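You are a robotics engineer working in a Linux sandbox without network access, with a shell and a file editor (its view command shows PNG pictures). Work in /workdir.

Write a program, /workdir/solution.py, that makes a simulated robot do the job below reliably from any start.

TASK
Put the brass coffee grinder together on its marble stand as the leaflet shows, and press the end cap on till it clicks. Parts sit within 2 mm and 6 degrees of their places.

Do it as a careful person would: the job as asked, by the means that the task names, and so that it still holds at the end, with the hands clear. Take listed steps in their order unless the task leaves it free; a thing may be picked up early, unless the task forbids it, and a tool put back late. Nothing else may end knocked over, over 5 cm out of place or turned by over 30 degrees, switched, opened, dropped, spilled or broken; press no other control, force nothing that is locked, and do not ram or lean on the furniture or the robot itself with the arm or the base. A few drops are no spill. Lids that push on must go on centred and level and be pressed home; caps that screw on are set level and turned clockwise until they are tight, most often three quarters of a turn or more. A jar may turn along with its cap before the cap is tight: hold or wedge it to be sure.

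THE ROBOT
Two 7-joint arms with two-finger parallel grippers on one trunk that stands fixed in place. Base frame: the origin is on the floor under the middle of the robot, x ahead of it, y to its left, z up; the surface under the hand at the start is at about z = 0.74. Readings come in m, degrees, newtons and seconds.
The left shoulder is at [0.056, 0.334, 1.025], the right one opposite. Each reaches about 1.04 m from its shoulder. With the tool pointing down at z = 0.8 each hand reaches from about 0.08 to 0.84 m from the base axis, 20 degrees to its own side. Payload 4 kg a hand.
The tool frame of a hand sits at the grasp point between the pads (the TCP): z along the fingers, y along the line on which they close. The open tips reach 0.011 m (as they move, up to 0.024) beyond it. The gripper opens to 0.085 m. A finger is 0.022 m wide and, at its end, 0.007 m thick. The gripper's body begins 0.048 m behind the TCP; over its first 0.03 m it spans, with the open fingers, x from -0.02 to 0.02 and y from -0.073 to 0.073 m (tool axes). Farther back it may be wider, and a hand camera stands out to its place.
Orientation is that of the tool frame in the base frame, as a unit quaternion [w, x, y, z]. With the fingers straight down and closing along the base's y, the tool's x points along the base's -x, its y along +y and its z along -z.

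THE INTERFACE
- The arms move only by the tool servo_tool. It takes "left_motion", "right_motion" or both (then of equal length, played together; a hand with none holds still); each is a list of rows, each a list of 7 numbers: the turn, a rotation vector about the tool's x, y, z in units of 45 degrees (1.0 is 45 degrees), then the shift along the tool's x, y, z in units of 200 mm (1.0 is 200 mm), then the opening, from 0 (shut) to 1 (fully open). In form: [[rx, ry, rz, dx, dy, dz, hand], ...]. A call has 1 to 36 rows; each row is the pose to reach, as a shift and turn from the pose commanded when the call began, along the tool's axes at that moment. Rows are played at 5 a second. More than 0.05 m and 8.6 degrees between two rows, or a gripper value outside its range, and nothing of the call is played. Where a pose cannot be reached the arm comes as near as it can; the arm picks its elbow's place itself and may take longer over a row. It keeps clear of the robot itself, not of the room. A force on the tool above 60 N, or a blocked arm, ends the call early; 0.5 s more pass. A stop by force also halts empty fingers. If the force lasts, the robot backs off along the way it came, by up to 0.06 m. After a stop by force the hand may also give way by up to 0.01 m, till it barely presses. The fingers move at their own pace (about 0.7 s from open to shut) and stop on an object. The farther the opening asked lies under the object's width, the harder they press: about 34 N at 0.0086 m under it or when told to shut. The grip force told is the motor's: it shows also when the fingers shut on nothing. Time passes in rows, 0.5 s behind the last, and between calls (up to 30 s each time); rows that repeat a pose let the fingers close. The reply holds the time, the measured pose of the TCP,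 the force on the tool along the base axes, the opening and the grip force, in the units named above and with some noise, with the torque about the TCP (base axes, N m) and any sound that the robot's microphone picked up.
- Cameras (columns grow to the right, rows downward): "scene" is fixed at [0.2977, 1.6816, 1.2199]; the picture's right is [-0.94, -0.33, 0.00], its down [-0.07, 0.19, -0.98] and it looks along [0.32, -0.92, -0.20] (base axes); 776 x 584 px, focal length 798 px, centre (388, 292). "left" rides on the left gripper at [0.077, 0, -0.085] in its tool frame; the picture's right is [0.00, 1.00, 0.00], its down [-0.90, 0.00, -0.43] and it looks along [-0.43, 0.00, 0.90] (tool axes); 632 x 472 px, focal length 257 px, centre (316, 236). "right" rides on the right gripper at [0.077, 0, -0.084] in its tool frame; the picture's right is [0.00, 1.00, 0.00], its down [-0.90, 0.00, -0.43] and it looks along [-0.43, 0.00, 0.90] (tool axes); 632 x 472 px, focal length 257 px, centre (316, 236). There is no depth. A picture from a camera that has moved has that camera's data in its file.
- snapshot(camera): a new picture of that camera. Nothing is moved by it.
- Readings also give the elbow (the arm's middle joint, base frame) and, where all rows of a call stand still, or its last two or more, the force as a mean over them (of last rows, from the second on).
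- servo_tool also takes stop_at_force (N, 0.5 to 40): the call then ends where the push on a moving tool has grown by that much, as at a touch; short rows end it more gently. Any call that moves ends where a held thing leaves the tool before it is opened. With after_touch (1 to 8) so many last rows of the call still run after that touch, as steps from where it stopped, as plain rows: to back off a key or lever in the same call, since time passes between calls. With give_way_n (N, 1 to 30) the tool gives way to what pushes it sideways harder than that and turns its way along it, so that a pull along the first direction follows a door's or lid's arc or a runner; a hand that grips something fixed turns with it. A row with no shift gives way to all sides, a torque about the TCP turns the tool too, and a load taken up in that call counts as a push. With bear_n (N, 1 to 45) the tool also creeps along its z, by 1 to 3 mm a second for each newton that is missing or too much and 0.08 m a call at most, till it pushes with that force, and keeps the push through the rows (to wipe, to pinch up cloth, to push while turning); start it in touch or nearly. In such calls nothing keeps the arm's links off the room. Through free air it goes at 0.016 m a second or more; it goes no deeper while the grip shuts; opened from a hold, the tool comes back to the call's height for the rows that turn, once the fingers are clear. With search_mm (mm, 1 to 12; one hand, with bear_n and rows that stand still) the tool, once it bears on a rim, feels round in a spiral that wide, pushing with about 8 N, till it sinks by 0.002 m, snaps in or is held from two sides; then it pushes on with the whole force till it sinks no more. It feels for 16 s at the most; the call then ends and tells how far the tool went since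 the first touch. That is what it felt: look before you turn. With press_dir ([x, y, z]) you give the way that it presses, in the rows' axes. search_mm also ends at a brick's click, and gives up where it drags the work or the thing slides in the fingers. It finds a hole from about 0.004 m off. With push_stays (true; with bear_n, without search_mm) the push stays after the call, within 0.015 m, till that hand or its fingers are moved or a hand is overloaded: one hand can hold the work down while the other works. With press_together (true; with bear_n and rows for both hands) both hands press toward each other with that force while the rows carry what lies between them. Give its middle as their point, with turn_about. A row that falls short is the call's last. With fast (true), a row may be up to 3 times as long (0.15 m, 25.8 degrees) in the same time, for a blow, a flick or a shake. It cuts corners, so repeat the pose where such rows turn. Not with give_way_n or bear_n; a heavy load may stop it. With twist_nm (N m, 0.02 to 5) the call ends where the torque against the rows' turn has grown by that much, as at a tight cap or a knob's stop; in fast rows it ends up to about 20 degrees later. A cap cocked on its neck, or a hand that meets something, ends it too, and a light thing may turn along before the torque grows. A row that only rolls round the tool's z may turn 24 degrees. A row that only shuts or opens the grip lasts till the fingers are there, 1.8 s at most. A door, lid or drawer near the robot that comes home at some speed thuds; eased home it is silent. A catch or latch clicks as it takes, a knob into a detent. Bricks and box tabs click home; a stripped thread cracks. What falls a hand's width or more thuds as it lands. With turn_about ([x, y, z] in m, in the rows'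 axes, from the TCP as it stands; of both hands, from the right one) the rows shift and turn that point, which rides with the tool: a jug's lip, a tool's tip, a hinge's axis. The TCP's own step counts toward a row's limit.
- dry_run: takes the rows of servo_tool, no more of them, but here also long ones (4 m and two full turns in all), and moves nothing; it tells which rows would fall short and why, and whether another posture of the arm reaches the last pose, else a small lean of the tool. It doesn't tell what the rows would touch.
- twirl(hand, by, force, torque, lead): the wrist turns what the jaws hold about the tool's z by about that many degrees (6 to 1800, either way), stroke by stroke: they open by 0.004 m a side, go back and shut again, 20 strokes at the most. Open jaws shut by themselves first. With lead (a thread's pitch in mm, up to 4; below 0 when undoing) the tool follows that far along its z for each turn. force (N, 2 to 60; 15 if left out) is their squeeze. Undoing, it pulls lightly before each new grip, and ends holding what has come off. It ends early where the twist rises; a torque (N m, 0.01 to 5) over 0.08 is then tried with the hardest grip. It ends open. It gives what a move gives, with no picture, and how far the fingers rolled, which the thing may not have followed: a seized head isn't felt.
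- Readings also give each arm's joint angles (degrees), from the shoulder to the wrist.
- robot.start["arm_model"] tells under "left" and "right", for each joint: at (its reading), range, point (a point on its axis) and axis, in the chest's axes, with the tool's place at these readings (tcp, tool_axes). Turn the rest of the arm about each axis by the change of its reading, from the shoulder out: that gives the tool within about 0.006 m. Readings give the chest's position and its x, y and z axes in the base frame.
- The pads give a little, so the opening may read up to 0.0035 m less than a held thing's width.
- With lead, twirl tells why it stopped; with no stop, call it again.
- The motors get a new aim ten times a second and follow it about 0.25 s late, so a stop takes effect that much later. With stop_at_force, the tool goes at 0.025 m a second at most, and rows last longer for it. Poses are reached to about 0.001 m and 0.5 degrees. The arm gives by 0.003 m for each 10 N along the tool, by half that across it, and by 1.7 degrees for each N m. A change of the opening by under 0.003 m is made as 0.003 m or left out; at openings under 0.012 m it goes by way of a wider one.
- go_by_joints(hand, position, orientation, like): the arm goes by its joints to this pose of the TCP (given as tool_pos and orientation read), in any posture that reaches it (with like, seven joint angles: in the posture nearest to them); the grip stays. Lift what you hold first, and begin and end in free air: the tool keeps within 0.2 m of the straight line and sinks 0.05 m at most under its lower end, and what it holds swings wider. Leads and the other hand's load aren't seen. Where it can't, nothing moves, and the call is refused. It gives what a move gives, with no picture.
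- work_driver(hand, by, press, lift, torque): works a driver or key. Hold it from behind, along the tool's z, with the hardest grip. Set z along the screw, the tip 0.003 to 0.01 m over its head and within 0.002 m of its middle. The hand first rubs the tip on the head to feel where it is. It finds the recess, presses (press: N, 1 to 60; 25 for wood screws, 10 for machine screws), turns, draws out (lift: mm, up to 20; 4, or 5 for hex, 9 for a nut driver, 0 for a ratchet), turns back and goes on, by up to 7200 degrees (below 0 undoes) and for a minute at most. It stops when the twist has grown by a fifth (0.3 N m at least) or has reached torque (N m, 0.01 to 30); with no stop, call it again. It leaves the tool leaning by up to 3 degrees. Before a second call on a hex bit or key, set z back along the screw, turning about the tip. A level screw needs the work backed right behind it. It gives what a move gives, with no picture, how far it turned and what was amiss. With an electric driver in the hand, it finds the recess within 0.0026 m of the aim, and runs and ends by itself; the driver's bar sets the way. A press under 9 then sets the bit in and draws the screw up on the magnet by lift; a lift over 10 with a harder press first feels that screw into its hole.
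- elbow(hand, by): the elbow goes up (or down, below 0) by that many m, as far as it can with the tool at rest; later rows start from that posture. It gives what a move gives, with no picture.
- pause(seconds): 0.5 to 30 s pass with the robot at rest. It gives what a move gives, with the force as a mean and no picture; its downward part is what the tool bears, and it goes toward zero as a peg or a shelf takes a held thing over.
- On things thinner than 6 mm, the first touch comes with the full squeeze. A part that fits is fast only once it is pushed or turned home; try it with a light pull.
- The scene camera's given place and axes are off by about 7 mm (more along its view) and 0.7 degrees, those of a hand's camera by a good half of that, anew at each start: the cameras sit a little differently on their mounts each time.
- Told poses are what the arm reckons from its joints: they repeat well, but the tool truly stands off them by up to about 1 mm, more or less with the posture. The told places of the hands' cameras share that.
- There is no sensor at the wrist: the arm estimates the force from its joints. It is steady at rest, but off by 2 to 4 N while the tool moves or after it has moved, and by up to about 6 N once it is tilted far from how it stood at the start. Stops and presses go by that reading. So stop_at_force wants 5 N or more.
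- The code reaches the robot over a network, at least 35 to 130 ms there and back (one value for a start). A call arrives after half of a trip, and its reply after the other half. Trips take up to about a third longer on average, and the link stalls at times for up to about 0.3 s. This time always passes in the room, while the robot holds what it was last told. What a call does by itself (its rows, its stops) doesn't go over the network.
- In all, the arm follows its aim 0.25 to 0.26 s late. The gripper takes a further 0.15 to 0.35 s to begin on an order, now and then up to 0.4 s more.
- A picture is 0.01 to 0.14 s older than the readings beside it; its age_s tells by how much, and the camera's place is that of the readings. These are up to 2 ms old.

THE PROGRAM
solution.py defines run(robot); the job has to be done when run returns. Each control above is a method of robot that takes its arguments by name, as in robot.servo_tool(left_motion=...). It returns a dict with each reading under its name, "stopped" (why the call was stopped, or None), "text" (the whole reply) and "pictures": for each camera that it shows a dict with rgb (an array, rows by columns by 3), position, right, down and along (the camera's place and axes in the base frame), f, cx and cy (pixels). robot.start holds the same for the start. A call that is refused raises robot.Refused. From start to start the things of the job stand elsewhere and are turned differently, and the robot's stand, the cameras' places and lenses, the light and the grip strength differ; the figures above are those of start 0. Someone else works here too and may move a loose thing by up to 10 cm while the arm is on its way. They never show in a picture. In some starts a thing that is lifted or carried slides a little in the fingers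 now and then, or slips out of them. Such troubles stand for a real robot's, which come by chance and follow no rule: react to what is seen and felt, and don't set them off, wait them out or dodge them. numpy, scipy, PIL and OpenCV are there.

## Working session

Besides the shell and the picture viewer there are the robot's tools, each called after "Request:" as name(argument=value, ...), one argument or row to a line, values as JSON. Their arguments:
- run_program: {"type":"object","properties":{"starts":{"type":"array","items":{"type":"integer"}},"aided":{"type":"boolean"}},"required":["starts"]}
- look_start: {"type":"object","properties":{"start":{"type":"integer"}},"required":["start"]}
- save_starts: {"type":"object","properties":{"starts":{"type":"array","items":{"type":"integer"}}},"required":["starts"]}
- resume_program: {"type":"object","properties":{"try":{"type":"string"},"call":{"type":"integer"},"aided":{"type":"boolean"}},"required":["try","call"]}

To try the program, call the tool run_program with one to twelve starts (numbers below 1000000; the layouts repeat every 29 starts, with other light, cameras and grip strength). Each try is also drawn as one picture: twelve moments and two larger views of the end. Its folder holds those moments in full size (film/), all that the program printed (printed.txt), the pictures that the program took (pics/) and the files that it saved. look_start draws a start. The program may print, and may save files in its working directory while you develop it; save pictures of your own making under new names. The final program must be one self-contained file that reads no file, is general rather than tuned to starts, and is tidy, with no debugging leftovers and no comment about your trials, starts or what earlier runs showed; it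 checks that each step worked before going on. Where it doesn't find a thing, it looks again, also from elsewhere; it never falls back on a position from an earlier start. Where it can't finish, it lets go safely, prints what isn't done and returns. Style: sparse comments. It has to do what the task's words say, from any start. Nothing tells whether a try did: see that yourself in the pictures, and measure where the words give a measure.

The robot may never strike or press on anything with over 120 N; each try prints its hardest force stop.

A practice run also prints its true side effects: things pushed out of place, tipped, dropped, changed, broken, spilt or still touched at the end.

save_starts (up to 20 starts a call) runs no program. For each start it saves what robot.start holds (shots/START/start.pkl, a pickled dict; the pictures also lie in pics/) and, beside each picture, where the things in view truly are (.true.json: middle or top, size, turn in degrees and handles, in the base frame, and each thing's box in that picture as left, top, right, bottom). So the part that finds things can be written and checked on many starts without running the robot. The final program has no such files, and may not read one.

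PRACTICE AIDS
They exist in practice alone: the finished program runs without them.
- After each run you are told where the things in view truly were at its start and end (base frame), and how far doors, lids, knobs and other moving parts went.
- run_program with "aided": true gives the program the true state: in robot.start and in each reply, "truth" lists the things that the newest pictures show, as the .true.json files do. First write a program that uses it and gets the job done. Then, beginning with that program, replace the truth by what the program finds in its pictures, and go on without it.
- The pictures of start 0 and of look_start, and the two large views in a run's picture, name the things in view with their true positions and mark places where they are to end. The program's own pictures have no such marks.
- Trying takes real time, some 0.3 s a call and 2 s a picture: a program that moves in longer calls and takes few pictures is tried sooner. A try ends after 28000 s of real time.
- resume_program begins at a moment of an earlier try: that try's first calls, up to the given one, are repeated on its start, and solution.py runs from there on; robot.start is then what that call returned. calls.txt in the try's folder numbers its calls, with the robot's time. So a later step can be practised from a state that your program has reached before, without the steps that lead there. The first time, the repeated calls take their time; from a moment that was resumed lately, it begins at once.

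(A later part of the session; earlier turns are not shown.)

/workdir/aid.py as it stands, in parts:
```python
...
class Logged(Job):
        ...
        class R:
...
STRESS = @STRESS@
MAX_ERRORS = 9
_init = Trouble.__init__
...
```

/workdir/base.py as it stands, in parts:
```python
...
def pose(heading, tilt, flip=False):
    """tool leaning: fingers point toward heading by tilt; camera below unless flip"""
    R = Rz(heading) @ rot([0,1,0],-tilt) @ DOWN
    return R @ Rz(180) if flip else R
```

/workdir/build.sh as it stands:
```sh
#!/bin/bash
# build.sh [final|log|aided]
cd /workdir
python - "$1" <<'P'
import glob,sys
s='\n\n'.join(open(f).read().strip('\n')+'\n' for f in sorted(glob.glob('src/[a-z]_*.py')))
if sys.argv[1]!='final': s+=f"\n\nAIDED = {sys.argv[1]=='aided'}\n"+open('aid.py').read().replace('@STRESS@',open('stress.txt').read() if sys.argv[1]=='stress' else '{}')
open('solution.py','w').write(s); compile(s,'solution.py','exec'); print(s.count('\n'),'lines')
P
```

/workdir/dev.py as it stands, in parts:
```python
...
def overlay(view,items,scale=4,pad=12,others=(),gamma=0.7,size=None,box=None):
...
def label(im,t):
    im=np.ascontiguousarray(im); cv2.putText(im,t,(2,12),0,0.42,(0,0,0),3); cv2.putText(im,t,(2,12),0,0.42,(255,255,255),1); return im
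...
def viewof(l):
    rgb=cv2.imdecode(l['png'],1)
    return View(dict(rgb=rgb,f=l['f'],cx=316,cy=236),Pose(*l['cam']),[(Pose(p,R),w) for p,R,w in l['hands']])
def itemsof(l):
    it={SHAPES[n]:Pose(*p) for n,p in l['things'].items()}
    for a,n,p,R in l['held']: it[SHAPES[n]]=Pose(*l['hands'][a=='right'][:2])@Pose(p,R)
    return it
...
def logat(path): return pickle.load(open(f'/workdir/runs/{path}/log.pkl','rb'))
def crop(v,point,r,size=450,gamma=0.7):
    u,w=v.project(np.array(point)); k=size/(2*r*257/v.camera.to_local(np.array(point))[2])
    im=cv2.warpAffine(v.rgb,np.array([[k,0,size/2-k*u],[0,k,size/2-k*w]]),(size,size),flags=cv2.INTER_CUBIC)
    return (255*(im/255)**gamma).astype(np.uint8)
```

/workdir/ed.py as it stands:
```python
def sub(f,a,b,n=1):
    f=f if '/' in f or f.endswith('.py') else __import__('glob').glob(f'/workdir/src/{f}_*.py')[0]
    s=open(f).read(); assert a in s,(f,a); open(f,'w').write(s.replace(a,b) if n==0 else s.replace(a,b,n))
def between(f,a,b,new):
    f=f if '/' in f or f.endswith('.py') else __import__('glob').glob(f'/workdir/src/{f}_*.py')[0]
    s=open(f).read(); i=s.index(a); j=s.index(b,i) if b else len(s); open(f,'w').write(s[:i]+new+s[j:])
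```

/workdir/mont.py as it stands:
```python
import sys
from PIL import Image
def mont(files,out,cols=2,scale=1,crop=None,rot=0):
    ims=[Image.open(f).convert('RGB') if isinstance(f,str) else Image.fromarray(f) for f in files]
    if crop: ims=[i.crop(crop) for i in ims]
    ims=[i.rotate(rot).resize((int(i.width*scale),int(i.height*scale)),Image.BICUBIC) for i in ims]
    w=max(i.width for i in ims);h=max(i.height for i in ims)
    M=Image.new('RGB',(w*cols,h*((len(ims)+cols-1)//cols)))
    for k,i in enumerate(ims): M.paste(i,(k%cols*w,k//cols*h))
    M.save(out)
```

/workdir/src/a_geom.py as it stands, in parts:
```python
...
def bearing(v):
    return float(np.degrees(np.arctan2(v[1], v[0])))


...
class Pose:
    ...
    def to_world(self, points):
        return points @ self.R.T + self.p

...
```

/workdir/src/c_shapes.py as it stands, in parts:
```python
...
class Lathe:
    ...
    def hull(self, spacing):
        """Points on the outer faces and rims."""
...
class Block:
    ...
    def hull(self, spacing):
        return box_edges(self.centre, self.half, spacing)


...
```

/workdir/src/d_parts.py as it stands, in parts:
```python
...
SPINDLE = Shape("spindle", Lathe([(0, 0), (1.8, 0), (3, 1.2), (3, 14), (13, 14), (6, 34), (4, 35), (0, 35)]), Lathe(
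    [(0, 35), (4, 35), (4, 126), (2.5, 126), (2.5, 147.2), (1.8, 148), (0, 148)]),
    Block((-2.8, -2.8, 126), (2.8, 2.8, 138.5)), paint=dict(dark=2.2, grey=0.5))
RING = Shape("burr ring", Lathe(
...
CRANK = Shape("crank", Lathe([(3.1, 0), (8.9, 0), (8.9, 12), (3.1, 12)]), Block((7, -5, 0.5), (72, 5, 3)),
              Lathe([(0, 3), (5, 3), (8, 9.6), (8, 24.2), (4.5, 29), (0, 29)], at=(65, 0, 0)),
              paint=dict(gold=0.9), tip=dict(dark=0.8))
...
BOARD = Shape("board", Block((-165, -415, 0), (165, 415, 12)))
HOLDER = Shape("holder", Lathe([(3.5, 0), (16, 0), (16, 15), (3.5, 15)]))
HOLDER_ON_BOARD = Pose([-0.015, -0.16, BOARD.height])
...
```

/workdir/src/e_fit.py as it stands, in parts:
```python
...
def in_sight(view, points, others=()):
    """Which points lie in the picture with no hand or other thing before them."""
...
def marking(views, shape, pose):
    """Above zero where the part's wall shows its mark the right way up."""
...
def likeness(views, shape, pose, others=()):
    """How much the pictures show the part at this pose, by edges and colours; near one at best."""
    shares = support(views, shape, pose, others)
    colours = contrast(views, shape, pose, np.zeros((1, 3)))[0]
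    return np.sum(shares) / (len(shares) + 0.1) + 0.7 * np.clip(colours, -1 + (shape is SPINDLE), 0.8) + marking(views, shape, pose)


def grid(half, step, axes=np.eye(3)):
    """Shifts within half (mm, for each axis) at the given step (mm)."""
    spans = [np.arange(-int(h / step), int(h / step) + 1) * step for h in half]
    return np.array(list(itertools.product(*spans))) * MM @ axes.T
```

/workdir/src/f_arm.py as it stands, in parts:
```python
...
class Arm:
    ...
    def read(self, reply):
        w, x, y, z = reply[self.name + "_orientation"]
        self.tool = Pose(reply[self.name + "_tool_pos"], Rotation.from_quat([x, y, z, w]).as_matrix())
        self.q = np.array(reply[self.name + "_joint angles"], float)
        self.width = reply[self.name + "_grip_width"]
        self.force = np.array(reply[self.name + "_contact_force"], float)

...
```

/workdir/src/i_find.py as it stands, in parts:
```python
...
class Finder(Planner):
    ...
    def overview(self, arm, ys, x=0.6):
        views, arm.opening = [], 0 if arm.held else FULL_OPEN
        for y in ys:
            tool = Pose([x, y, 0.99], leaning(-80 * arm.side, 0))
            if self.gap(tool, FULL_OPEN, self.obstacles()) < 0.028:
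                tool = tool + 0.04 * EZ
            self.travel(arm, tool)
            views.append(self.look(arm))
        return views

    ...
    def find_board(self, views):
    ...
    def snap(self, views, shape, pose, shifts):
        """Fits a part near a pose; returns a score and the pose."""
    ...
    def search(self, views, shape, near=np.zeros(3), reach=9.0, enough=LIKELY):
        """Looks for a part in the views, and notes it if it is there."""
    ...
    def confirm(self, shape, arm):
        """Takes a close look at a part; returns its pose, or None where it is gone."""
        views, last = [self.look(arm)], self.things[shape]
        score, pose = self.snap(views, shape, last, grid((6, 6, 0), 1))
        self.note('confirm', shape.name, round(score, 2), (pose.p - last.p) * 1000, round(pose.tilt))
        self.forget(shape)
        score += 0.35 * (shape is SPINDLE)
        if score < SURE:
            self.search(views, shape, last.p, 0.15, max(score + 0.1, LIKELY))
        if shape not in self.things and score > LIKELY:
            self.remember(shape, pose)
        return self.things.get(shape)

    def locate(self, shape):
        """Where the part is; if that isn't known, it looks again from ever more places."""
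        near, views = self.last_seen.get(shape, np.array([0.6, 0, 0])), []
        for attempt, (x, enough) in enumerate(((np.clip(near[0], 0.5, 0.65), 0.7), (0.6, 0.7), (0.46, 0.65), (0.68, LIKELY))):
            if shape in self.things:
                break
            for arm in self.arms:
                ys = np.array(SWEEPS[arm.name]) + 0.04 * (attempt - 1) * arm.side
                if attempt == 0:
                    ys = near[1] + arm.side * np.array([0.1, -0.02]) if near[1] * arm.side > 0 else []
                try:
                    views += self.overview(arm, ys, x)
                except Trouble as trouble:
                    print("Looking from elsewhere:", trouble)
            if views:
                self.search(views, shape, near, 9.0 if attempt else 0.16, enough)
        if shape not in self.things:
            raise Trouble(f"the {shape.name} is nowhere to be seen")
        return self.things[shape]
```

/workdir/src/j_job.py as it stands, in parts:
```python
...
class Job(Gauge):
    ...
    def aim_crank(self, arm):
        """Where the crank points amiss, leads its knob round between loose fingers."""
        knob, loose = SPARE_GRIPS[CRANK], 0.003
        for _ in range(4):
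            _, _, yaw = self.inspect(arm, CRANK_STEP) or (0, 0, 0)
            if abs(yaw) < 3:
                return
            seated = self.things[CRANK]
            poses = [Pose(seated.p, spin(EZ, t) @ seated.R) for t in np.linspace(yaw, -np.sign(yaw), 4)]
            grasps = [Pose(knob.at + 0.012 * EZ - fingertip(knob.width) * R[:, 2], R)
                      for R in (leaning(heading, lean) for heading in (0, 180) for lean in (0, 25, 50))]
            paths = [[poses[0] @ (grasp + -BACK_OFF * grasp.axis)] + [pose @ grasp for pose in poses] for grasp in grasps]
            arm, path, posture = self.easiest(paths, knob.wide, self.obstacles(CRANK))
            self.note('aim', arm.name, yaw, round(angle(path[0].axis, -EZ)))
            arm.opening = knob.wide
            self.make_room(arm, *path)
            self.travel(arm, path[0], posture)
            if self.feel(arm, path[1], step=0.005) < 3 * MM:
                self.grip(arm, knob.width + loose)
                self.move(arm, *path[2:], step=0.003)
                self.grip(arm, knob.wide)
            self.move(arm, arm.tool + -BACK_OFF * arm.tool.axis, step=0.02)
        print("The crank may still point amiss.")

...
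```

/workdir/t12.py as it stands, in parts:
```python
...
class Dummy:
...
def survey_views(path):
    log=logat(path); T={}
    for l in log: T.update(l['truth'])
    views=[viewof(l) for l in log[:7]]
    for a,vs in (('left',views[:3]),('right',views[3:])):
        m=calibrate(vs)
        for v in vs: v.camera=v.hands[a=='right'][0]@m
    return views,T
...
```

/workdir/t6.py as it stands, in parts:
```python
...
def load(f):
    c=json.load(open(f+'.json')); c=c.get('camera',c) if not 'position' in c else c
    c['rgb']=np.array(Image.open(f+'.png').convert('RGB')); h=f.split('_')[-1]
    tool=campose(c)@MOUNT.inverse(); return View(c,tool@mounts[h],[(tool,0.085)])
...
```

View /workdir/pics/m.png

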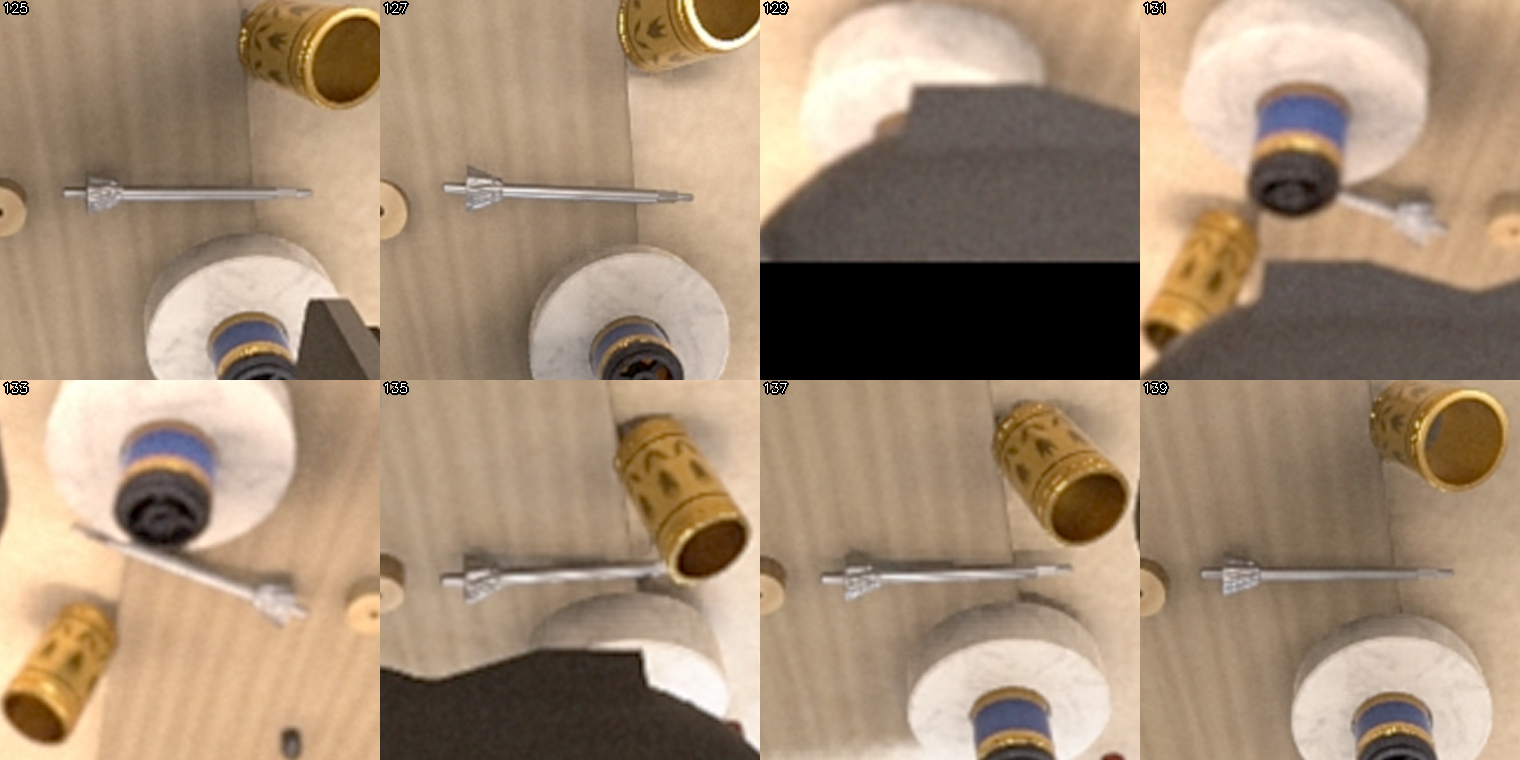

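```bash
cd /workdir && cat t12.py | head -50; cat > t34.py <<'P'
from dev import *
L=logat('021_start133')
def job(l):
    J=Job.__new__(Job); J.things=itemsof(l); J.things.pop(SPINDLE,None); J.placed=[]; J.last_seen={}; J.dropped={SPINDLE}
    J.note=lambda *a: print('   ',[(s,(p*1000).round().astype(int).tolist()) for s,p in a[2]]); return J
for paint in (dict(dark=2.2,grey=0.5),dict(grey=1.2,dark=0.6),dict(grey=1.2,dark=1.2),dict(grey=1.5)):
    SPINDLE.patches=[(paint,SPINDLE.patches[0][1])]; print(paint)
    for a,b in ((120,128),(120,142),(128,142),(142,156)):
        ls=[l for l in L if a<l['n']<b]; J=job(ls[-1]); J.search([viewof(l) for l in ls],SPINDLE,np.array([.62,-.13,0]),0.16 if b<130 else 9)
P
OMP_NUM_THREADS=1 python t34.py
```

```text
from dev import *
class Dummy:
    def __init__(s): s.start=start(0)
def survey_views(path):
    log=logat(path); T={}
    for l in log: T.update(l['truth'])
    views=[viewof(l) for l in log[:7]]
    for a,vs in (('left',views[:3]),('right',views[3:])):
        m=calibrate(vs)
        for v in vs: v.camera=v.hands[a=='right'][0]@m
    return views,T
def one(path,show=False):
    views,T=survey_views(path); J=Job(Dummy()); t=time.time(); notes={}; stat={}
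    J.note=lambda *a: notes.__setitem__(a[1],a[2])
    b=J.things[BOARD]=J.find_board(views); J.things[HOLDER]=b@HOLDER_ON_BOARD; sp=np.array(T['burr spindle']['centre'])
    out=[f"{path} board {((b.p-sp-[0.015,0.16,0])[:2]*1000).round(1)} {bearing(b.R[:,0]):.1f} {time.time()-t:.1f}s"]
    ims=[]
    for sh in SEARCH_ORDER:
        t=time.time(); J.search(views,sh); p=J.things.get(sh); s=max([x for x,q in notes[sh.name]]+[0]); tr=T[[k for k in NAMES if NAMES[k] is sh][0]]
        if p is None: out.append(f'   !! {sh.name} none'); continue
        J.things[sh]=p; e=(p.to_world(sh.middle)-tr['centre'])*1000
        bad=np.linalg.norm(e)>5 or abs(p.tilt-tr['tilt'])>6
        ye=wrap(bearing(p.R[:,0])-tr['yaw']) if sh is CRANK else 0
        wrong=max([x for x,q in notes[sh.name] if np.linalg.norm(q-tr['centre'])>0.02]+[0]); stat[sh.name]=(s,wrong,time.time()-t) if not bad else None
        if sh in (BARREL,CUP) and p.tilt>60 and p.axis@J.board_edge(p.p)[1]<0: bad=True
        if bad or show or abs(ye)>5 or s<0.6 or wrong>s-0.15: out.append(f"   {'!!' if bad else '  '} {sh.name:15s} {[x for x,q in notes[sh.name]]} err {e.round(1)} tilt {p.tilt:.0f}/{tr['tilt']} yaw {ye:.0f} {time.time()-t:.1f}s")
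    C=J.find_clutter(views); C=C[np.abs(C[:,2]-0.762)<1e-6]; P=[t for k,t in T.items() if k not in NAMES and 'grinder' not in k and 'size' in t]
    cov=[]; ins=np.zeros(len(C),bool)
    for t in P:
        d=np.abs((C-t['centre'])@spin(EZ,t.get('yaw',0)))[:,:2]-np.array(t['size'][:2])/2; m=(d<0.012).all(1); ins|=m; cov.append((t['name'][:14],t['size'][2],int(m.sum()),int(t['size'][0]*t['size'][1]/32e-6),t['centre'][:2]))
    out.append(f'   clutter {cov} stray {C[~ins][::max(1,(~ins).sum()//3),:2].round(2).tolist()} {(~ins).sum()}')
    return '\n'.join(out) if len(out)>1 or np.abs((b.p-sp-[0.015,0.16,0])[:2]).max()>0.0025 else '',stat
if __name__=='__main__':
    paths=[p.split('/')[1] for a in sys.argv[1:] for p in sorted(glob.glob(f'runs/{a}')) if 'start80' not in p or len(sys.argv[1])>10]
    if len(paths)==1: print(one(paths[0],True)[0])
    else:
        import multiprocessing as mp
        with mp.Pool(2) as P:
            S=[]
            for r,st in P.imap(one,paths):
                S.append(st)
                if r: print(r,flush=True)
        for sh in SEARCH_ORDER:
            a=np.array([s[sh.name] for s in S if s.get(sh.name)]); print(f'{sh.name:15s} n {len(a)} true min {a[:,0].min():.2f} med {np.median(a[:,0]):.2f} wrong max {a[:,1].max():.2f} t {a[:,2].mean():.1f}')
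{'dark': 2.2, 'grey': 0.5}
    [(0.18, [577, -235, 761]), (0.49, [609, -125, 762]), (0.49, [609, -125, 762]), (0.34, [629, -130, 764]), (0.23, [520, -5, 748])]
    [(0.37, [776, -508, 751]), (0.32, [575, 53, 763]), (0.25, [710, 512, 749]), (0.17, [430, 483, 749]), (0.28, [843, -581, 749]), (0.25, [712, 508, 749]), (0.27, [846, -542, 749]), (0.21, [715, 508, 749])]
    [(0.26, [560, 34, 792]), (0.37, [776, -508, 751]), (0.24, [574, 79, 761]), (0.27, [575, -146, 762]), (0.25, [710, 512, 749]), (0.17, [430, 483, 749]), (0.28, [843, -581, 749]), (0.25, [712, 508, 749]), (0.27, [846, -542, 749])]
    [(0.33, [768, -500, 750]), (0.31, [671, 24, 761]), (0.4, [647, 32, 791]), (0.27, [613, 537, 749]), (0.28, [612, 538, 751]), (0.26, [494, 537, 749]), (0.24, [551, 536, 750]), (0.26, [494, 537, 749]), (0.28, [941, -113, 749]), (0.14, [968, 5, 749])]
{'grey': 1.2, 'dark': 0.6}
    [(0.73, [609, -125, 762]), (0.2, [556, 39, 791]), (0.73, [609, -125, 762]), (0.24, [567, -284, 750]), (0.14, [613, -152, 748]), (0.14, [624, -174, 760]), (0.14, [600, -129, 749]), (0.19, [694, -101, 762])]
    [(0.65, [610, -122, 760]), (0.3, [777, -506, 750]), (0.27, [870, -518, 750]), (0.16, [461, 332, 748]), (0.35, [904, 85, 752]), (0.19, [789, 403, 754]), (0.18, [788, 461, 749]), (0.22, [653, 461, 748]), (0.21, [830, 396, 749]), (0.22, [653, 461, 749])]
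    [(0.63, [611, -122, 761]), (0.3, [777, -506, 750]), (0.35, [905, 87, 750]), (0.27, [870, -518, 750]), (0.37, [894, 134, 761]), (0.16, [461, 332, 748]), (0.19, [789, 403, 754]), (0.18, [788, 461, 749]), (0.22, [653, 461, 748]), (0.21, [830, 396, 749])]
    [(0.56, [609, -123, 761]), (0.22, [651, 464, 749]), (0.28, [848, -541, 749]), (0.23, [773, 464, 752]), (0.43, [892, 91, 761]), (0.39, [888, 118, 763]), (0.29, [872, -525, 750]), (0.29, [782, -574, 752]), (0.13, [640, 499, 749]), (0.22, [651, 464, 749])]
{'grey': 1.2, 'dark': 1.2}
    [(0.73, [609, -125, 762]), (0.31, [555, 39, 790]), (0.73, [609, -125, 762]), (0.19, [551, -61, 790]), (0.24, [637, -31, 791]), (0.15, [611, -178, 761]), (0.39, [656, -131, 762]), (0.3, [664, -132, 761])]
    [(0.65, [610, -122, 760]), (0.35, [777, -506, 750]), (0.31, [847, -543, 750]), (0.18, [582, 13, 791]), (0.34, [904, 85, 752]), (0.16, [459, 355, 749]), (0.18, [789, 403, 754]), (0.14, [642, 496, 749]), (0.16, [788, 461, 749])]
    [(0.63, [611, -122, 761]), (0.35, [777, -506, 750]), (0.31, [847, -543, 750]), (0.33, [905, 87, 750]), (0.15, [628, 26, 789]), (0.36, [894, 134, 761]), (0.16, [459, 355, 749]), (0.18, [789, 403, 754]), (0.36, [894, 284, 761]), (0.14, [642, 496, 749])]
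    [(0.55, [607, -127, 762]), (0.36, [848, -541, 749]), (0.25, [611, 538, 751]), (0.31, [641, 38, 791]), (0.33, [843, -577, 749]), (0.24, [611, 538, 751]), (0.2, [651, 464, 749]), (0.41, [892, 97, 760]), (0.21, [773, 464, 752]), (0.37, [888, 118, 763])]
{'grey': 1.5}
    [(0.84, [609, -125, 762])]
    [(0.76, [610, -122, 760]), (0.28, [407, 375, 749]), (0.25, [800, 461, 749]), (0.25, [800, 461, 750]), (0.43, [904, 86, 751]), (0.29, [862, -540, 748]), (0.24, [779, 461, 749]), (0.29, [653, 462, 748]), (0.29, [862, -540, 748]), (0.29, [653, 461, 749])]
    [(0.73, [611, -122, 761]), (0.39, [905, 86, 750]), (0.28, [407, 375, 749]), (0.25, [800, 461, 749]), (0.25, [800, 461, 750]), (0.29, [862, -540, 748]), (0.24, [779, 461, 749]), (0.29, [653, 462, 748]), (0.39, [893, 114, 762]), (0.29, [862, -540, 748])]
    [(0.66, [610, -122, 761]), (0.3, [648, 464, 749]), (0.41, [797, 487, 749]), (0.51, [892, 91, 761]), (0.29, [848, -541, 749]), (0.28, [773, 464, 751]), (0.46, [892, 117, 761]), (0.29, [651, 464, 749]), (0.29, [651, 464, 749]), (0.19, [572, -63, 791])]
```

```bash
cd /workdir && cat > t35.py <<'P'
from t12 import *
import multiprocessing as mp
PA=(dict(dark=2.2,grey=0.5),dict(grey=1.5),dict(grey=1.5,dark=0.5))
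def f(path):
    try: views,T=survey_views(path)
    except Exception: return None
    J=Job(Dummy()); sp=np.array(T['burr spindle']['centre']); sp=np.array([l['truth']['burr spindle']['centre'] for l in logat(path) if 'burr spindle' in l['truth']][0])
    b=J.things[BOARD]=J.find_board(views); J.things[HOLDER]=b@HOLDER_ON_BOARD; out=[]
    for paint in PA:
        SPINDLE.patches=[(paint,SPINDLE.patches[0][1])]
        s,p=J.snap(views,SPINDLE,J.things[HOLDER],grid((8,8,0),1)); out+=[s,np.linalg.norm((p.p-sp)[:2])*1000]
        l=[l for l in logat(path) if 'confirm' in l['tag'] and 'spindle' in l['things'] and l['placed']==['cup','black bearing']]
        if l:
            s,p=J.snap([viewof(l[0])],SPINDLE,Pose(*l[0]['things']['spindle']),grid((6,6,0),1)); out+=[s,np.linalg.norm((p.p-sp)[:2])*1000]
        else: out+=[np.nan]*2
    return out
paths=[p.split('/')[1] for p in sorted(glob.glob('runs/0*_start*'))[-70:] if 'start80' not in p]
with mp.Pool(2) as P: A=np.array([r for r in P.map(f,paths) if r])
print(len(A))
for k,p in enumerate(PA): print(p,'survey score',np.nanpercentile(A[:,4*k],[0,10,50]),'err',np.nanpercentile(A[:,4*k+1],[50,90,100]),'confirm',np.nanpercentile(A[:,4*k+2],[0,10,50]),'err',np.nanpercentile(A[:,4*k+3],[50,90,100]))
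P
OMP_NUM_THREADS=1 timeout 560 python t35.py
```

```text
67
{'dark': 2.2, 'grey': 0.5} survey score [0.04 0.68 0.78] err [ 0.72  1.17 40.79] confirm [0.27 0.73 0.86] err [2.35 3.88 6.28]
{'grey': 1.5} survey score [0.11 0.54 0.63] err [ 0.72  1.17 41.85] confirm [0.42 0.49 0.61] err [2.19 4.36 6.28]
{'grey': 1.5, 'dark': 0.5} survey score [0.04 0.6  0.69] err [ 0.72  1.17 40.79] confirm [0.45 0.55 0.68] err [2.19 4.36 6.28]
```

```bash
cd /workdir && python - <<'P'
from ed import *
sub('d','paint=dict(dark=2.2, grey=0.5))','paint=dict(grey=1.5, dark=0.4))')
sub('i','score += 0.35 * (shape is SPINDLE)','score += 0.35 * (shape is SPINDLE and last.tilt < 45)')
sub('i','''                try:
                    views += self.overview(arm, ys, x)
                except Trouble as trouble:
                    print("Looking from elsewhere:", trouble)
''','''                for y in ys:
                    with contextlib.suppress(Trouble):
                        views += self.overview(arm, [y], x)
''')
P
cat > t36.py <<'P'
from t35b import *
P
sed -e 's/^with mp.Pool.*/with mp.Pool(2) as P: A=P.map(f,paths)\nprint([(p,np.round(a,2)) for p,a in zip(paths,A) if a and a[0]<0.5]); sys.exit()/' -e 's/^PA=.*/PA=(dict(grey=1.5,dark=0.4),)/' t35.py > t36.py; OMP_NUM_THREADS=1 python t36.py; for s in 128 140 141; do awk '/===== crank/,/lowered/' runs/021_start$s/notes.txt | grep -v "mouth\|moved\|  held" | cut -c1-200; done
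```

```text
[('011_start20', array([ 0.04, 40.79,   nan,   nan])), ('012_start20', array([0.46, 2.53,  nan,  nan]))]
[419 466s] ===== crank
[419 466s] POSE crank tilt 0 true 0 [ 0.5 -0.1  0.5]
[419 466s] plan crank left True 0 [-13.  59. -25.  51.  22.  73.  16.]
[422 473s] confirm crank 1.05 [-0.6 -0.  -0. ] 0
[425 478s] grasp 0.000818334172123488 0.0
[427 482s] TROUBLE the fingers did not close on the crank
[427 482s] POSE crank tilt 0 true 0 [ 80.  -20.7   0.5]
[427 482s] plan crank left True 15 [ -2.  71. -25.  26.  34.  96.  45.]
[429 485s] confirm crank 0.06 [-6.5  3.4  0. ] 0
[429 485s] search crank [(0.39, [800, 471, 754]), (0.49, [667, 471, 755]), (0.49, [668, 471, 755])]
[434 500s] search crank [(0.86, [597, 396, 767]), (0.31, [698, 520, 754]), (0.31, [698, 520, 754])]
[434 500s] POSE crank tilt 0 true 0 [ 0.5 -0.5  0.5]
[434 500s] plan crank left True 15 [-14.  63. -25.  44.  21.  91.  -9.]
[437 513s] confirm crank 1.1 [-0.9  0.6 -0. ] 0
[442 519s] hold 0.59 [-1.  -0.2  1.1] [ 0.3 -0.3 -0.1]
[447 533s] hold 0.65 [-0.6  0.   1. ] [ 0.1 -0.3  0.3]
[453 535s] align spindle [-0.2  1.8  8.8] 0.8
[459 538s] align spindle [0.4 0.1 4.5] 0.9
[461 540s] entered 0 -5.2 [ 0.2 -0.1 -0.1]
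[463 542s] entered 0 -5.2 [-0.9  0.1 -0.1]
[465 544s] lowered -0.1 [-0.3 -1.3 -3.7]
[380 425s] ===== crank
[380 425s] POSE crank tilt 0 true 0 [-0.6  1.3  0.5]
[380 425s] plan crank left True 30 [ -26.   51.  -25.   80.    1.   27. -140.]
[383 431s] confirm crank 0.08 [-5.7  7.7 -0. ] 0
[383 431s] search crank [(0.64, [694, 397, 763])]
[383 431s] POSE crank tilt 161 true 0 [-20.5   8.2  -3. ]
[383 431s] plan crank left False 120 [-46.  66. -25.  64. -27.  69. -82.]
[386 447s] confirm crank 0.22 [-10.5   7.9   0.1] 159
[386 447s] search crank [(1.04, [712, 391, 766])]
[386 447s] POSE crank tilt 0 true 0 [-2.   2.4  0.5]
[386 447s] plan crank left True 15 [ -27.   51.  -25.   71.    7.   55. -115.]
[388 451s] confirm crank 1.1 [ 1.8 -1.9 -0. ] 0
[393 458s] hold 0.62 [-1.4  0.   2. ] [-0.   0.2  0.2]
[397 462s] hold 0.64 [-0.7 -0.   1.1] [-0.1 -0.  -0.2]
[403 465s] align spindle [-2.1 -0.4  7.5] 3.9
[409 468s] align spindle [-0.5  0.2  3.9] 0.3
[411 470s] entered 0 -4.7 [0.2 0.1 0.2]
[413 472s] entered 0 -5.0 [-0.4 -0.6 -0.1]
[415 474s] lowered 0.2 [-0.5  0.5 -0.4]
[402 386s] ===== crank
[402 386s] POSE crank tilt 0 true 0 [ 0.5 -0.7  0.5]
[402 386s] plan crank left True 30 [  17.   36.  -25.  119.   82.   38. -125.]
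[405 394s] confirm crank 0.78 [-0.9  1.  -0. ] 0
[405 394s] search crank [(0.78, [551, 139, 754]), (0.88, [519, 102, 754])]
[405 394s] POSE crank tilt 0 true 0 [-32.  -37.3   0.5]
[405 394s] plan crank left True 30 [ 33.  39. -25. 115.  71.  48.  46.]
[407 407s] confirm crank 0.35 [ 0.4 -0.2 -0. ] 0
[407 407s] search crank [(0.43, [558, 74, 754]), (0.24, [560, -48, 754])]
[412 422s] search crank [(0.79, [550, 139, 755])]
[412 422s] POSE crank tilt 0 true 0 [-0.7 -0.3  0.5]
[412 422s] plan crank left True 15 [  5.  36. -25. 108.  42.  32. -62.]
[415 432s] confirm crank 0.9 [ 0.4  0.5 -0. ] 0
[420 438s] hold 0.62 [-0.9  0.1  1. ] [-0.2 -1.2  0.2]
[425 448s] hold 0.56 [0.1 0.1 0.4] [-0.2  1.2 -0.1]
[431 450s] align spindle [0.1 1.6 7.5] 0.7
[435 452s] align spindle [-0.5 -0.5  3.8] 0.7
[439 454s] align spindle [0.1 0.4 3.7] 0.5
[441 456s] entered 0 -4.0 [-0.1  0.1  0.8]
[443 458s] entered 0 -5.2 [ 0.3 -0.1 -0.4]
[445 460s] lowered 0.0 [ 0.3 -0.1 -0.3]
```

```bash
cd /workdir && cat > t33.py <<'P'
from dev import *
L=[l for l in logat('021_start141') if 404<l['n']<416]
ims=[]
for i,l in enumerate(L):
    v=viewof(l); ims.append(label(crop(v,[0.54,0.12,0.75],0.1,380),str(l['n'])))
p=itemsof(L[1])[CRANK]; print(p.p,bearing(p.R[:,0]),itemsof(L[0])[CRANK].p,bearing(itemsof(L[0])[CRANK].R[:,0]))
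ims[-1]=cv2.resize(overlay(viewof(L[0]),[(CRANK,p)],pad=40,size=380),(380,380))
cv2.imwrite('pics/m.png',np.hstack([ims[0],ims[1],ims[2],ims[-1]])[...,::-1])
P
python t33.py
```

```text
[0.49 0.1  0.74] 8.10621698726562 [0.55 0.17 0.74] -87.74145877627627
```

View /workdir/pics/m.png

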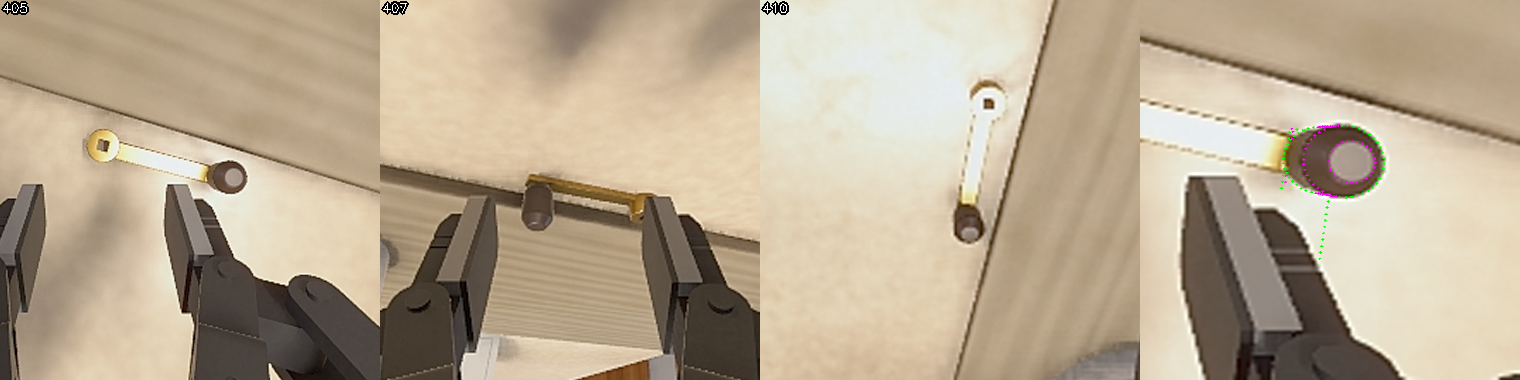

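```bash
cd /workdir && python - <<'P'
from ed import *
sub('e','''    return np.sum(shares) / (len(shares) + 0.1) + 0.7 * np.clip(colours, -1 + (shape is SPINDLE), 0.8) + marking(views, shape, pose)
''','''    hidden = 1 - max(in_sight(view, pose.to_world(shape.hull[::5])).mean() for view in views)
    return (np.sum(shares) / (len(shares) + 0.1) + 0.7 * np.clip(colours, -1 + (shape is SPINDLE), 0.8)
            + marking(views, shape, pose) - 0.4 * max(0, hidden - 0.3))
''')
P
cat > t37.py <<'P'
import pickle,glob,sys,numpy as np
np.set_printoptions(precision=1,suppress=True,linewidth=200)
K=['grinder cup','black bearing','burr spindle','burr ring','grinder barrel','copper bearing','domed lid','red collar','end cap']
A=[];F=[];names=[]
for d in [d for a in sys.argv[1:] for d in sorted(glob.glob(f'runs/{a}'))]:
    try: L=pickle.load(open(d+'/log.pkl','rb'))
    except Exception: continue
    T={}; first={}
    for l in L:
        T.update(l['truth'])
        if l['tag'][-1]=='inspect':
            for k in K:
                if k in T and np.linalg.norm((np.array(T[k]['centre'])-T['marble stand']['centre'])[:2])<0.01: first.setdefault(k,(np.array(T[k]['centre'])-T['marble stand']['centre'])[:2]*1000)
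    if 'end cap' in first and len(first)==9:
        A.append([(np.array(T[k]['centre'])-T['marble stand']['centre'])[:2]*1000 for k in K]); F.append([first[k] for k in K]); names.append(d[5:])
A=np.array(A);F=np.array(F); print(len(A))
for i,k in enumerate(K): print(f'{k:15s} first mean',F[:,i].mean(0),'sd',F[:,i].std(0),' end mean',A[:,i].mean(0),'sd',A[:,i].std(0),'n>2.1:',(np.linalg.norm(A[:,i],axis=1)>2.1).sum(),'step sd',(A[:,i]-A[:,i-1]*(i>0)).std(0))
print([(n,np.linalg.norm(a,axis=1).max().round(1).item()) for n,a in zip(names,A)])
P
python t37.py '01[6-9]_*' '02*'
```

```text
30
grinder cup     first mean [-0.1 -0.2] sd [0.6 0.5]  end mean [0.5 0.1] sd [0.5 0.7] n>2.1: 0 step sd [0.5 0.7]
black bearing   first mean [-0.1  0.1] sd [0.6 0.7]  end mean [0.4 0. ] sd [0.5 0.7] n>2.1: 0 step sd [0.6 0.7]
burr spindle    first mean [ 0.3 -0. ] sd [0.7 0.8]  end mean [0.8 0.1] sd [0.7 0.7] n>2.1: 2 step sd [0.5 0.5]
burr ring       first mean [ 0.3 -0.1] sd [0.8 0.5]  end mean [ 0.4 -0. ] sd [0.8 0.8] n>2.1: 2 step sd [0.5 0.6]
grinder barrel  first mean [ 0.4 -0.1] sd [0.8 0.8]  end mean [ 0.6 -0. ] sd [0.9 0.9] n>2.1: 3 step sd [0.5 0.5]
copper bearing  first mean [ 0.4 -0.3] sd [0.7 0.8]  end mean [ 0.7 -0.1] sd [0.7 0.7] n>2.1: 1 step sd [0.5 0.5]
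domed lid       first mean [ 0.6 -0.2] sd [1.  0.9]  end mean [ 0.7 -0.1] sd [0.9 0.9] n>2.1: 3 step sd [0.4 0.4]
red collar      first mean [ 0.4 -0.1] sd [0.8 1. ]  end mean [ 0.8 -0. ] sd [0.9 0.9] n>2.1: 4 step sd [0.5 0.5]
end cap         first mean [1.  0.1] sd [0.9 0.9]  end mean [1.  0.1] sd [0.9 0.9] n>2.1: 4 step sd [0.5 0.4]
[('016_start1', 1.4), ('016_start18', 3.2), ('016_start2', 1.4), ('016_start3', 1.4), ('016_start5', 2.2), ('017_start16', 1.0), ('017_start21', 2.0), ('017_start26', 2.2), ('017_start4', 1.0), ('017_start6', 1.0), ('018_start1', 1.4), ('018_start15', 1.0), ('018_start8', 1.0), ('020_start0', 2.2), ('020_start1', 2.0), ('020_start15', 1.4), ('020_start20', 1.4), ('020_start5', 1.4), ('020_start7', 2.8), ('021_start125', 2.0), ('021_start126', 1.4), ('021_start127', 2.0), ('021_start128', 1.4), ('021_start129', 1.0), ('021_start130', 2.0), ('021_start135', 3.2), ('021_start138', 2.2), ('021_start139', 1.0), ('021_start140', 2.0), ('021_start141', 1.4)]
```

```bash
cd /workdir && cat > t38.py <<'P'
import pickle,glob,sys,re,numpy as np
np.set_printoptions(precision=1,suppress=True,linewidth=200)
K=['grinder cup','black bearing','burr spindle','burr ring','grinder barrel','copper bearing','domed lid','red collar','end cap']
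S={}
for d in [d for a in sys.argv[1:] for d in sorted(glob.glob(f'runs/{a}'))]:
    try: L=pickle.load(open(d+'/log.pkl','rb'))
    except Exception: continue
    T={}; done={}
    for l in L:
        T.update(l['truth'])
        if l['tag'][-1]=='inspect' and l['tag'][-2]=='settle':
            n=len(l['placed']); c=np.array(T['marble stand']['centre'])
            done[n]=[(np.array(T[k]['centre'])-c)[:2]*1000 if k in T and np.linalg.norm((np.array(T[k]['centre'])-c)[:2])<0.008 else [np.nan]*2 for k in K]+[(l['things']['marble stand'][0]-c)[:2]*1000]
    for n,v in done.items(): S.setdefault(n,[]).append(v)
import warnings; warnings.simplefilter('ignore')
for n in sorted(S):
    A=np.array(S[n]); print(n,len(A),'x',np.nanmean(A[...,0],0),'y',np.nanmean(A[...,1],0),'sdx',np.nanstd(A[...,0],0))
E={}
for d in [d for a in sys.argv[1:] for d in sorted(glob.glob(f'runs/{a}'))]:
    try: T=open(d+'/notes.txt').read()
    except Exception: continue
    for blk in T.split('===== ')[1:]:
        m=re.findall(r'eased \[(.*?)\] \[(.*?)\]',blk)
        if m: E.setdefault(blk.split('\n')[0],[]).append([float(x) for x in (m[-1][0]+' '+m[-1][1]).split()])
for k,v in E.items(): print(k,len(v),np.mean(v,0),np.std(v,0))
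P
python t38.py '01[6-9]_*' '02*'; grep -h -A45 "===== end cap" runs/021_start135/notes.txt | cut -c1-120 | tail -34
```

```text
spindle 33 [-0.   0.4 -9.4 -0.4  0.   1.1] [0.5 1.4 1.3 2.3 2.2 1.8]
end cap 30 [ 0.3  0.2 -1.6 -0.   0.   3. ] [0.5 0.5 0.4 1.2 1.5 1.4]
crank 4 [ 0.3 -0.6 -5.3  0.4  0.2  3.6] [0.5 0.4 3.3 0.9 0.8 2.1]
copper bearing 3 [ 0.4 -0.1 -2.6 -0.   0.8  1.3] [0.1 0.3 0.3 0.6 0.7 1.3]
red collar 1 [ 0.5 -0.2 -3.2  0.2  3.4  2.5] [0. 0. 0. 0. 0. 0.]
barrel 3 [ 0.   1.  -2.7 -1.1 -0.1  1. ] [0.4 0.4 0.1 4.2 1.1 1.5]
cup 1 [  0.    0.4 -10.9   2.7  -0.9   1.5] [0. 0. 0. 0. 0. 0.]
[494 527s] ===== end cap
[494 527s] POSE end cap tilt 0 true 0 [-0.4 -0.9 -0. ]
[494 527s] plan end cap right True 0 [ -8.  66. -25.  35.  23.  82. -37.]
[497 532s] confirm end cap 0.81 [ 0.7  0.4 -0. ] 0
[502 539s] hold 0.56 [-1.7 -0.1  1. ] [ 0. -4.  0.]
[508 548s] hold 0.53 [-0.2 -0.   0. ] [-0.   0.5  0. ]
[513 551s]   mouth [ 1.7  0.  -0.3] 0.41 [ 0.1  0.1 -0. ]
[514 551s]   mouth [ 0.7 -2.  -0.3] 0.43 [-0.1  0.2 -0. ]
[514 551s]   held 0.8 [ 0.3 -0.4  0.7]
[514 551s] align spindle [-1.3 -0.8  8. ] 0.2
[518 554s]   moved [ 0.2 -0.4 -0.3]
[519 554s]   mouth [ 1.3  0.3 -0.7] 0.41 [ 0.1  0.  -0. ]
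[520 554s]   mouth [ 0.7 -2.   0. ] 0.43 [-0.1  0.1  0. ]
[520 554s]   held 0.72 [-0.2  0.3 -0.7]
[520 554s] align spindle [ 0.2 -0.3  3.4] 0.1
[522 556s] entered 0 -5.3 [-0.6  0.4 -0.1]
[524 557s] lowered 0.1 [1.  0.3 1. ]
[526 558s]    push [ 0.1  0.1 -0.2] [0.6 0.1 4. ]
[528 560s]    push [ 0.4  0.4 -0.4] [ 0.2 -0.1  7.4]
[530 561s]    push [ 0.3  0.5 -0.6] [ 0.1  0.  10.6]
[532 562s]    push [ 0.7  0.7 -0.8] [-0.3 -0.3 13.8]
[534 563s]   reply servo_tool None [("right joints allow a turn about the tool's z of", [100.0, -310.0]), ('heard', 'sna
[534 563s]    push [ 0.3  0.6 -1.7] [-0.5 -0.6 15.5]
[536 565s]    eased [ 0.3  0.7 -1.6] [-0.1 -0.4  3.1]
[536 565s] pushed -1.5 [-0.1 -0.4  3.1]
[541 568s]   inspect 2 0.58 [-0.1 -0.2 -2. ] 0.4 -15.0
[541 568s] TRUE end cap [3. 1.] z 0 tilt 1 yaw -23.0
[543 568s]   inspect 2 0.52 [-0.6 -0.1 -0.4] 5.0 -90.0
[543 568s] TRUE grinder crank [  2. -32.] z -6 tilt 5 yaw -90.0
[543 568s] park left
[544 573s] park right
```

```bash
cd /workdir && sed -i "s/if l\['tag'\]\[-1\]=='inspect' and l\['tag'\]\[-2\]=='settle':/if l['tag'][-1]=='inspect' and 'settle' in l['tag']:/" t38.py && python t38.py '01[6-9]_*' '02*' | head -10; python - <<'P'
import pickle,glob
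for d in sorted(glob.glob('runs/01[6-9]*_start*')+glob.glob('runs/02*_start*')):
    try: L=pickle.load(open(d+'/log.pkl','rb'))
    except Exception as e: continue
    out=[]; T={}
    for e in L:
        T.update(e['truth'])
        t=e['truth'].get('grinder crank')
        if t and t['centre'][2]>0.92 and ('crank' in e['placed'] or 'inspect' in e['tag']):
            v=(t['tilt'],round((t['centre'][2]-T['marble stand']['centre'][2])*1000))
            if not out or out[-1]!=v: out.append(v)
    if out: print(d[5:],out,'others',[t['tilt'] for k,t in T.items() if k in ('grinder cup','black bearing','burr spindle','burr ring','grinder barrel','copper bearing','domed lid','red collar','end cap')])
P
```

```text
0 36 x [-0.1  nan  nan  nan  nan  nan  nan  nan  nan  0.1] y [-0.1  nan  nan  nan  nan  nan  nan  nan  nan  0.2] sdx [0.6 nan nan nan nan nan nan nan nan 0.5]
1 36 x [-0.1 -0.1  nan  nan  nan  nan  nan  nan  nan  0.1] y [-0.2  0.   nan  nan  nan  nan  nan  nan  nan  0.2] sdx [0.6 0.6 nan nan nan nan nan nan nan 0.5]
2 34 x [0.4 0.3 0.2 nan nan nan nan nan nan 0.1] y [ 0.1 -0.   0.   nan  nan  nan  nan  nan  nan  0.1] sdx [0.6 0.7 0.7 nan nan nan nan nan nan 0.4]
3 34 x [0.4 0.3 0.2 0.3 nan nan nan nan nan 0.1] y [ 0.1 -0.   0.  -0.   nan  nan  nan  nan  nan  0.1] sdx [0.6 0.7 0.7 0.8 nan nan nan nan nan 0.4]
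4 33 x [0.5 0.3 0.3 0.3 0.4 nan nan nan nan 0.1] y [ 0.1  0.   0.  -0.1 -0.2  nan  nan  nan  nan  0.1] sdx [0.5 0.6 0.7 0.8 0.8 nan nan nan nan 0.4]
5 33 x [0.5 0.3 0.5 0.3 0.5 0.4 nan nan nan 0.1] y [-0.  -0.1 -0.2 -0.2 -0.2 -0.4  nan  nan  nan  0.1] sdx [0.5 0.6 0.7 0.8 0.9 0.7 nan nan nan 0.4]
6 32 x [0.4 0.3 0.5 0.4 0.5 0.5 0.7 nan nan 0.1] y [-0.  -0.1 -0.2 -0.2 -0.3 -0.4 -0.3  nan  nan  0.1] sdx [0.5 0.5 0.7 0.7 0.9 0.7 1.  nan nan 0.4]
7 32 x [0.4 0.3 0.5 0.4 0.5 0.5 0.7 0.5 nan 0.1] y [-0.  -0.1 -0.2 -0.2 -0.3 -0.4 -0.3 -0.2  nan  0.1] sdx [0.5 0.5 0.7 0.7 0.8 0.7 1.  0.9 nan 0.4]
8 30 x [0.4 0.4 0.6 0.4 0.6 0.6 0.7 0.6 nan 0. ] y [-0.1 -0.1 -0.3 -0.1 -0.2 -0.2 -0.2 -0.2  nan  0.1] sdx [0.5 0.5 0.8 0.8 0.8 0.8 0.9 1.  nan 0.4]
9 30 x [0.5 0.4 0.8 0.4 0.6 0.7 0.7 0.8 1.  0. ] y [ 0.1  0.   0.1 -0.  -0.  -0.1 -0.1 -0.   0.1  0.1] sdx [0.5 0.5 0.7 0.8 0.9 0.7 0.9 0.9 0.9 0.4]
016_start1 [(6, 180)] others [0, 0, 0, 0, 0, 0, 0, 0, 0]
016_start18 [(3, 181), (4, 181), (5, 181)] others [0, 0, 0, 0, 0, 0, 0, 0, 0]
016_start2 [(6, 180), (5, 180)] others [0, 0, 0, 0, 0, 0, 0, 0, 0]
016_start3 [(5, 181), (5, 180)] others [0, 0, 0, 0, 0, 0, 0, 0, 0]
016_start5 [(6, 180), (7, 180), (5, 181)] others [0, 0, 0, 0, 0, 0, 0, 180, 0]
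017_start16 [(6, 181), (5, 181)] others [0, 0, 0, 0, 0, 0, 0, 0, 0]
017_start21 [(4, 181), (5, 181)] others [0, 0, 0, 0, 0, 0, 0, 0, 0]
017_start26 [(5, 181), (6, 180)] others [0, 0, 1, 0, 0, 0, 0, 0, 1]
017_start4 [(6, 181), (5, 181)] others [0, 0, 0, 0, 0, 0, 0, 0, 0]
017_start6 [(5, 181)] others [0, 0, 0, 0, 0, 0, 0, 0, 0]
018_start1 [(8, 189), (6, 180), (5, 181)] others [0, 0, 0, 0, 0, 0, 0, 0, 0]
018_start15 [(6, 180), (5, 181)] others [0, 0, 0, 0, 0, 0, 0, 0, 0]
018_start8 [(4, 181), (5, 181)] others [0, 0, 0, 0, 0, 0, 0, 0, 0]
020_start0 [(6, 181), (5, 181)] others [0, 0, 0, 0, 0, 0, 0, 0, 0]
020_start1 [(2, 182), (3, 182), (5, 181)] others [0, 0, 0, 0, 0, 0, 0, 0, 0]
020_start15 [(7, 181), (7, 180), (8, 180), (5, 181)] others [0, 0, 0, 0, 0, 0, 0, 0, 0]
020_start20 [(5, 181)] others [0, 0, 0, 0, 0, 0, 0, 0, 0]
020_start5 [(6, 180)] others [0, 0, 0, 0, 0, 0, 0, 0, 0]
020_start7 [(6, 180)] others [0, 0, 1, 0, 0, 0, 0, 0, 1]
021_start125 [(5, 181)] others [0, 0, 1, 0, 0, 0, 0, 0, 1]
021_start126 [(6, 181), (5, 181)] others [0, 0, 0, 0, 0, 0, 0, 0, 0]
021_start127 [(5, 181)] others [0, 0, 0, 0, 0, 0, 0, 0, 0]
021_start128 [(5, 181)] others [0, 0, 0, 0, 0, 0, 0, 0, 0]
021_start129 [(6, 180), (5, 181)] others [0, 0, 0, 0, 0, 0, 0, 0, 0]
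021_start130 [(7, 181), (5, 181)] others [0, 0, 1, 0, 0, 0, 0, 0, 1]
021_start135 [(5, 181)] others [0, 0, 1, 0, 0, 0, 0, 0, 1]
021_start138 [(4, 181), (5, 181)] others [0, 0, 0, 0, 0, 0, 0, 0, 0]
021_start139 [(6, 181), (5, 180)] others [0, 0, 0, 0, 0, 0, 0, 0, 0]
021_start140 [(8, 182), (5, 181)] others [0, 0, 0, 0, 0, 0, 0, 0, 0]
021_start141 [(6, 180), (5, 181)] others [0, 0, 0, 0, 0, 0, 0, 0, 0]
```

```bash
cd /workdir && cat > stress.txt <<'P'
{(0.563, 0.083): {'skew': 40, 'red': (40, 90, 60), 'end': (40, -30, 50)}, (0.531, 0.165): {'spindle': (70, -90, 100), 'lid': (50, 180, 60)},
 (0.541, 0.161): {'black': (45, -90, 70), 'end': (72, 60, 40), 'crank': (50, 120, 100)}, (0.665, 0.26): {'burr': (48, 90, 70), 'copper': (50, 0, 90), 'red': (73, 180, 40), 'skew': -18},
 (0.532, 0.252): {'barrel': (55, -90, 80), 'end': (45, 200, 120), 'skew': 12}, (0.553, 0.2): {'cup': (50, 90, 60), 'spindle': (45, 150, 100), 'lid': (30, -90, 220)}}
P
sed -i 's/^MAX_ERRORS = 9/MAX_ERRORS = 12/' aid.py; sed -i 's/if abs(yaw) < 3:/if abs(yaw) < 2.5:/' src/j_job.py; ./build.sh stress
```

```text
2081 lines
```

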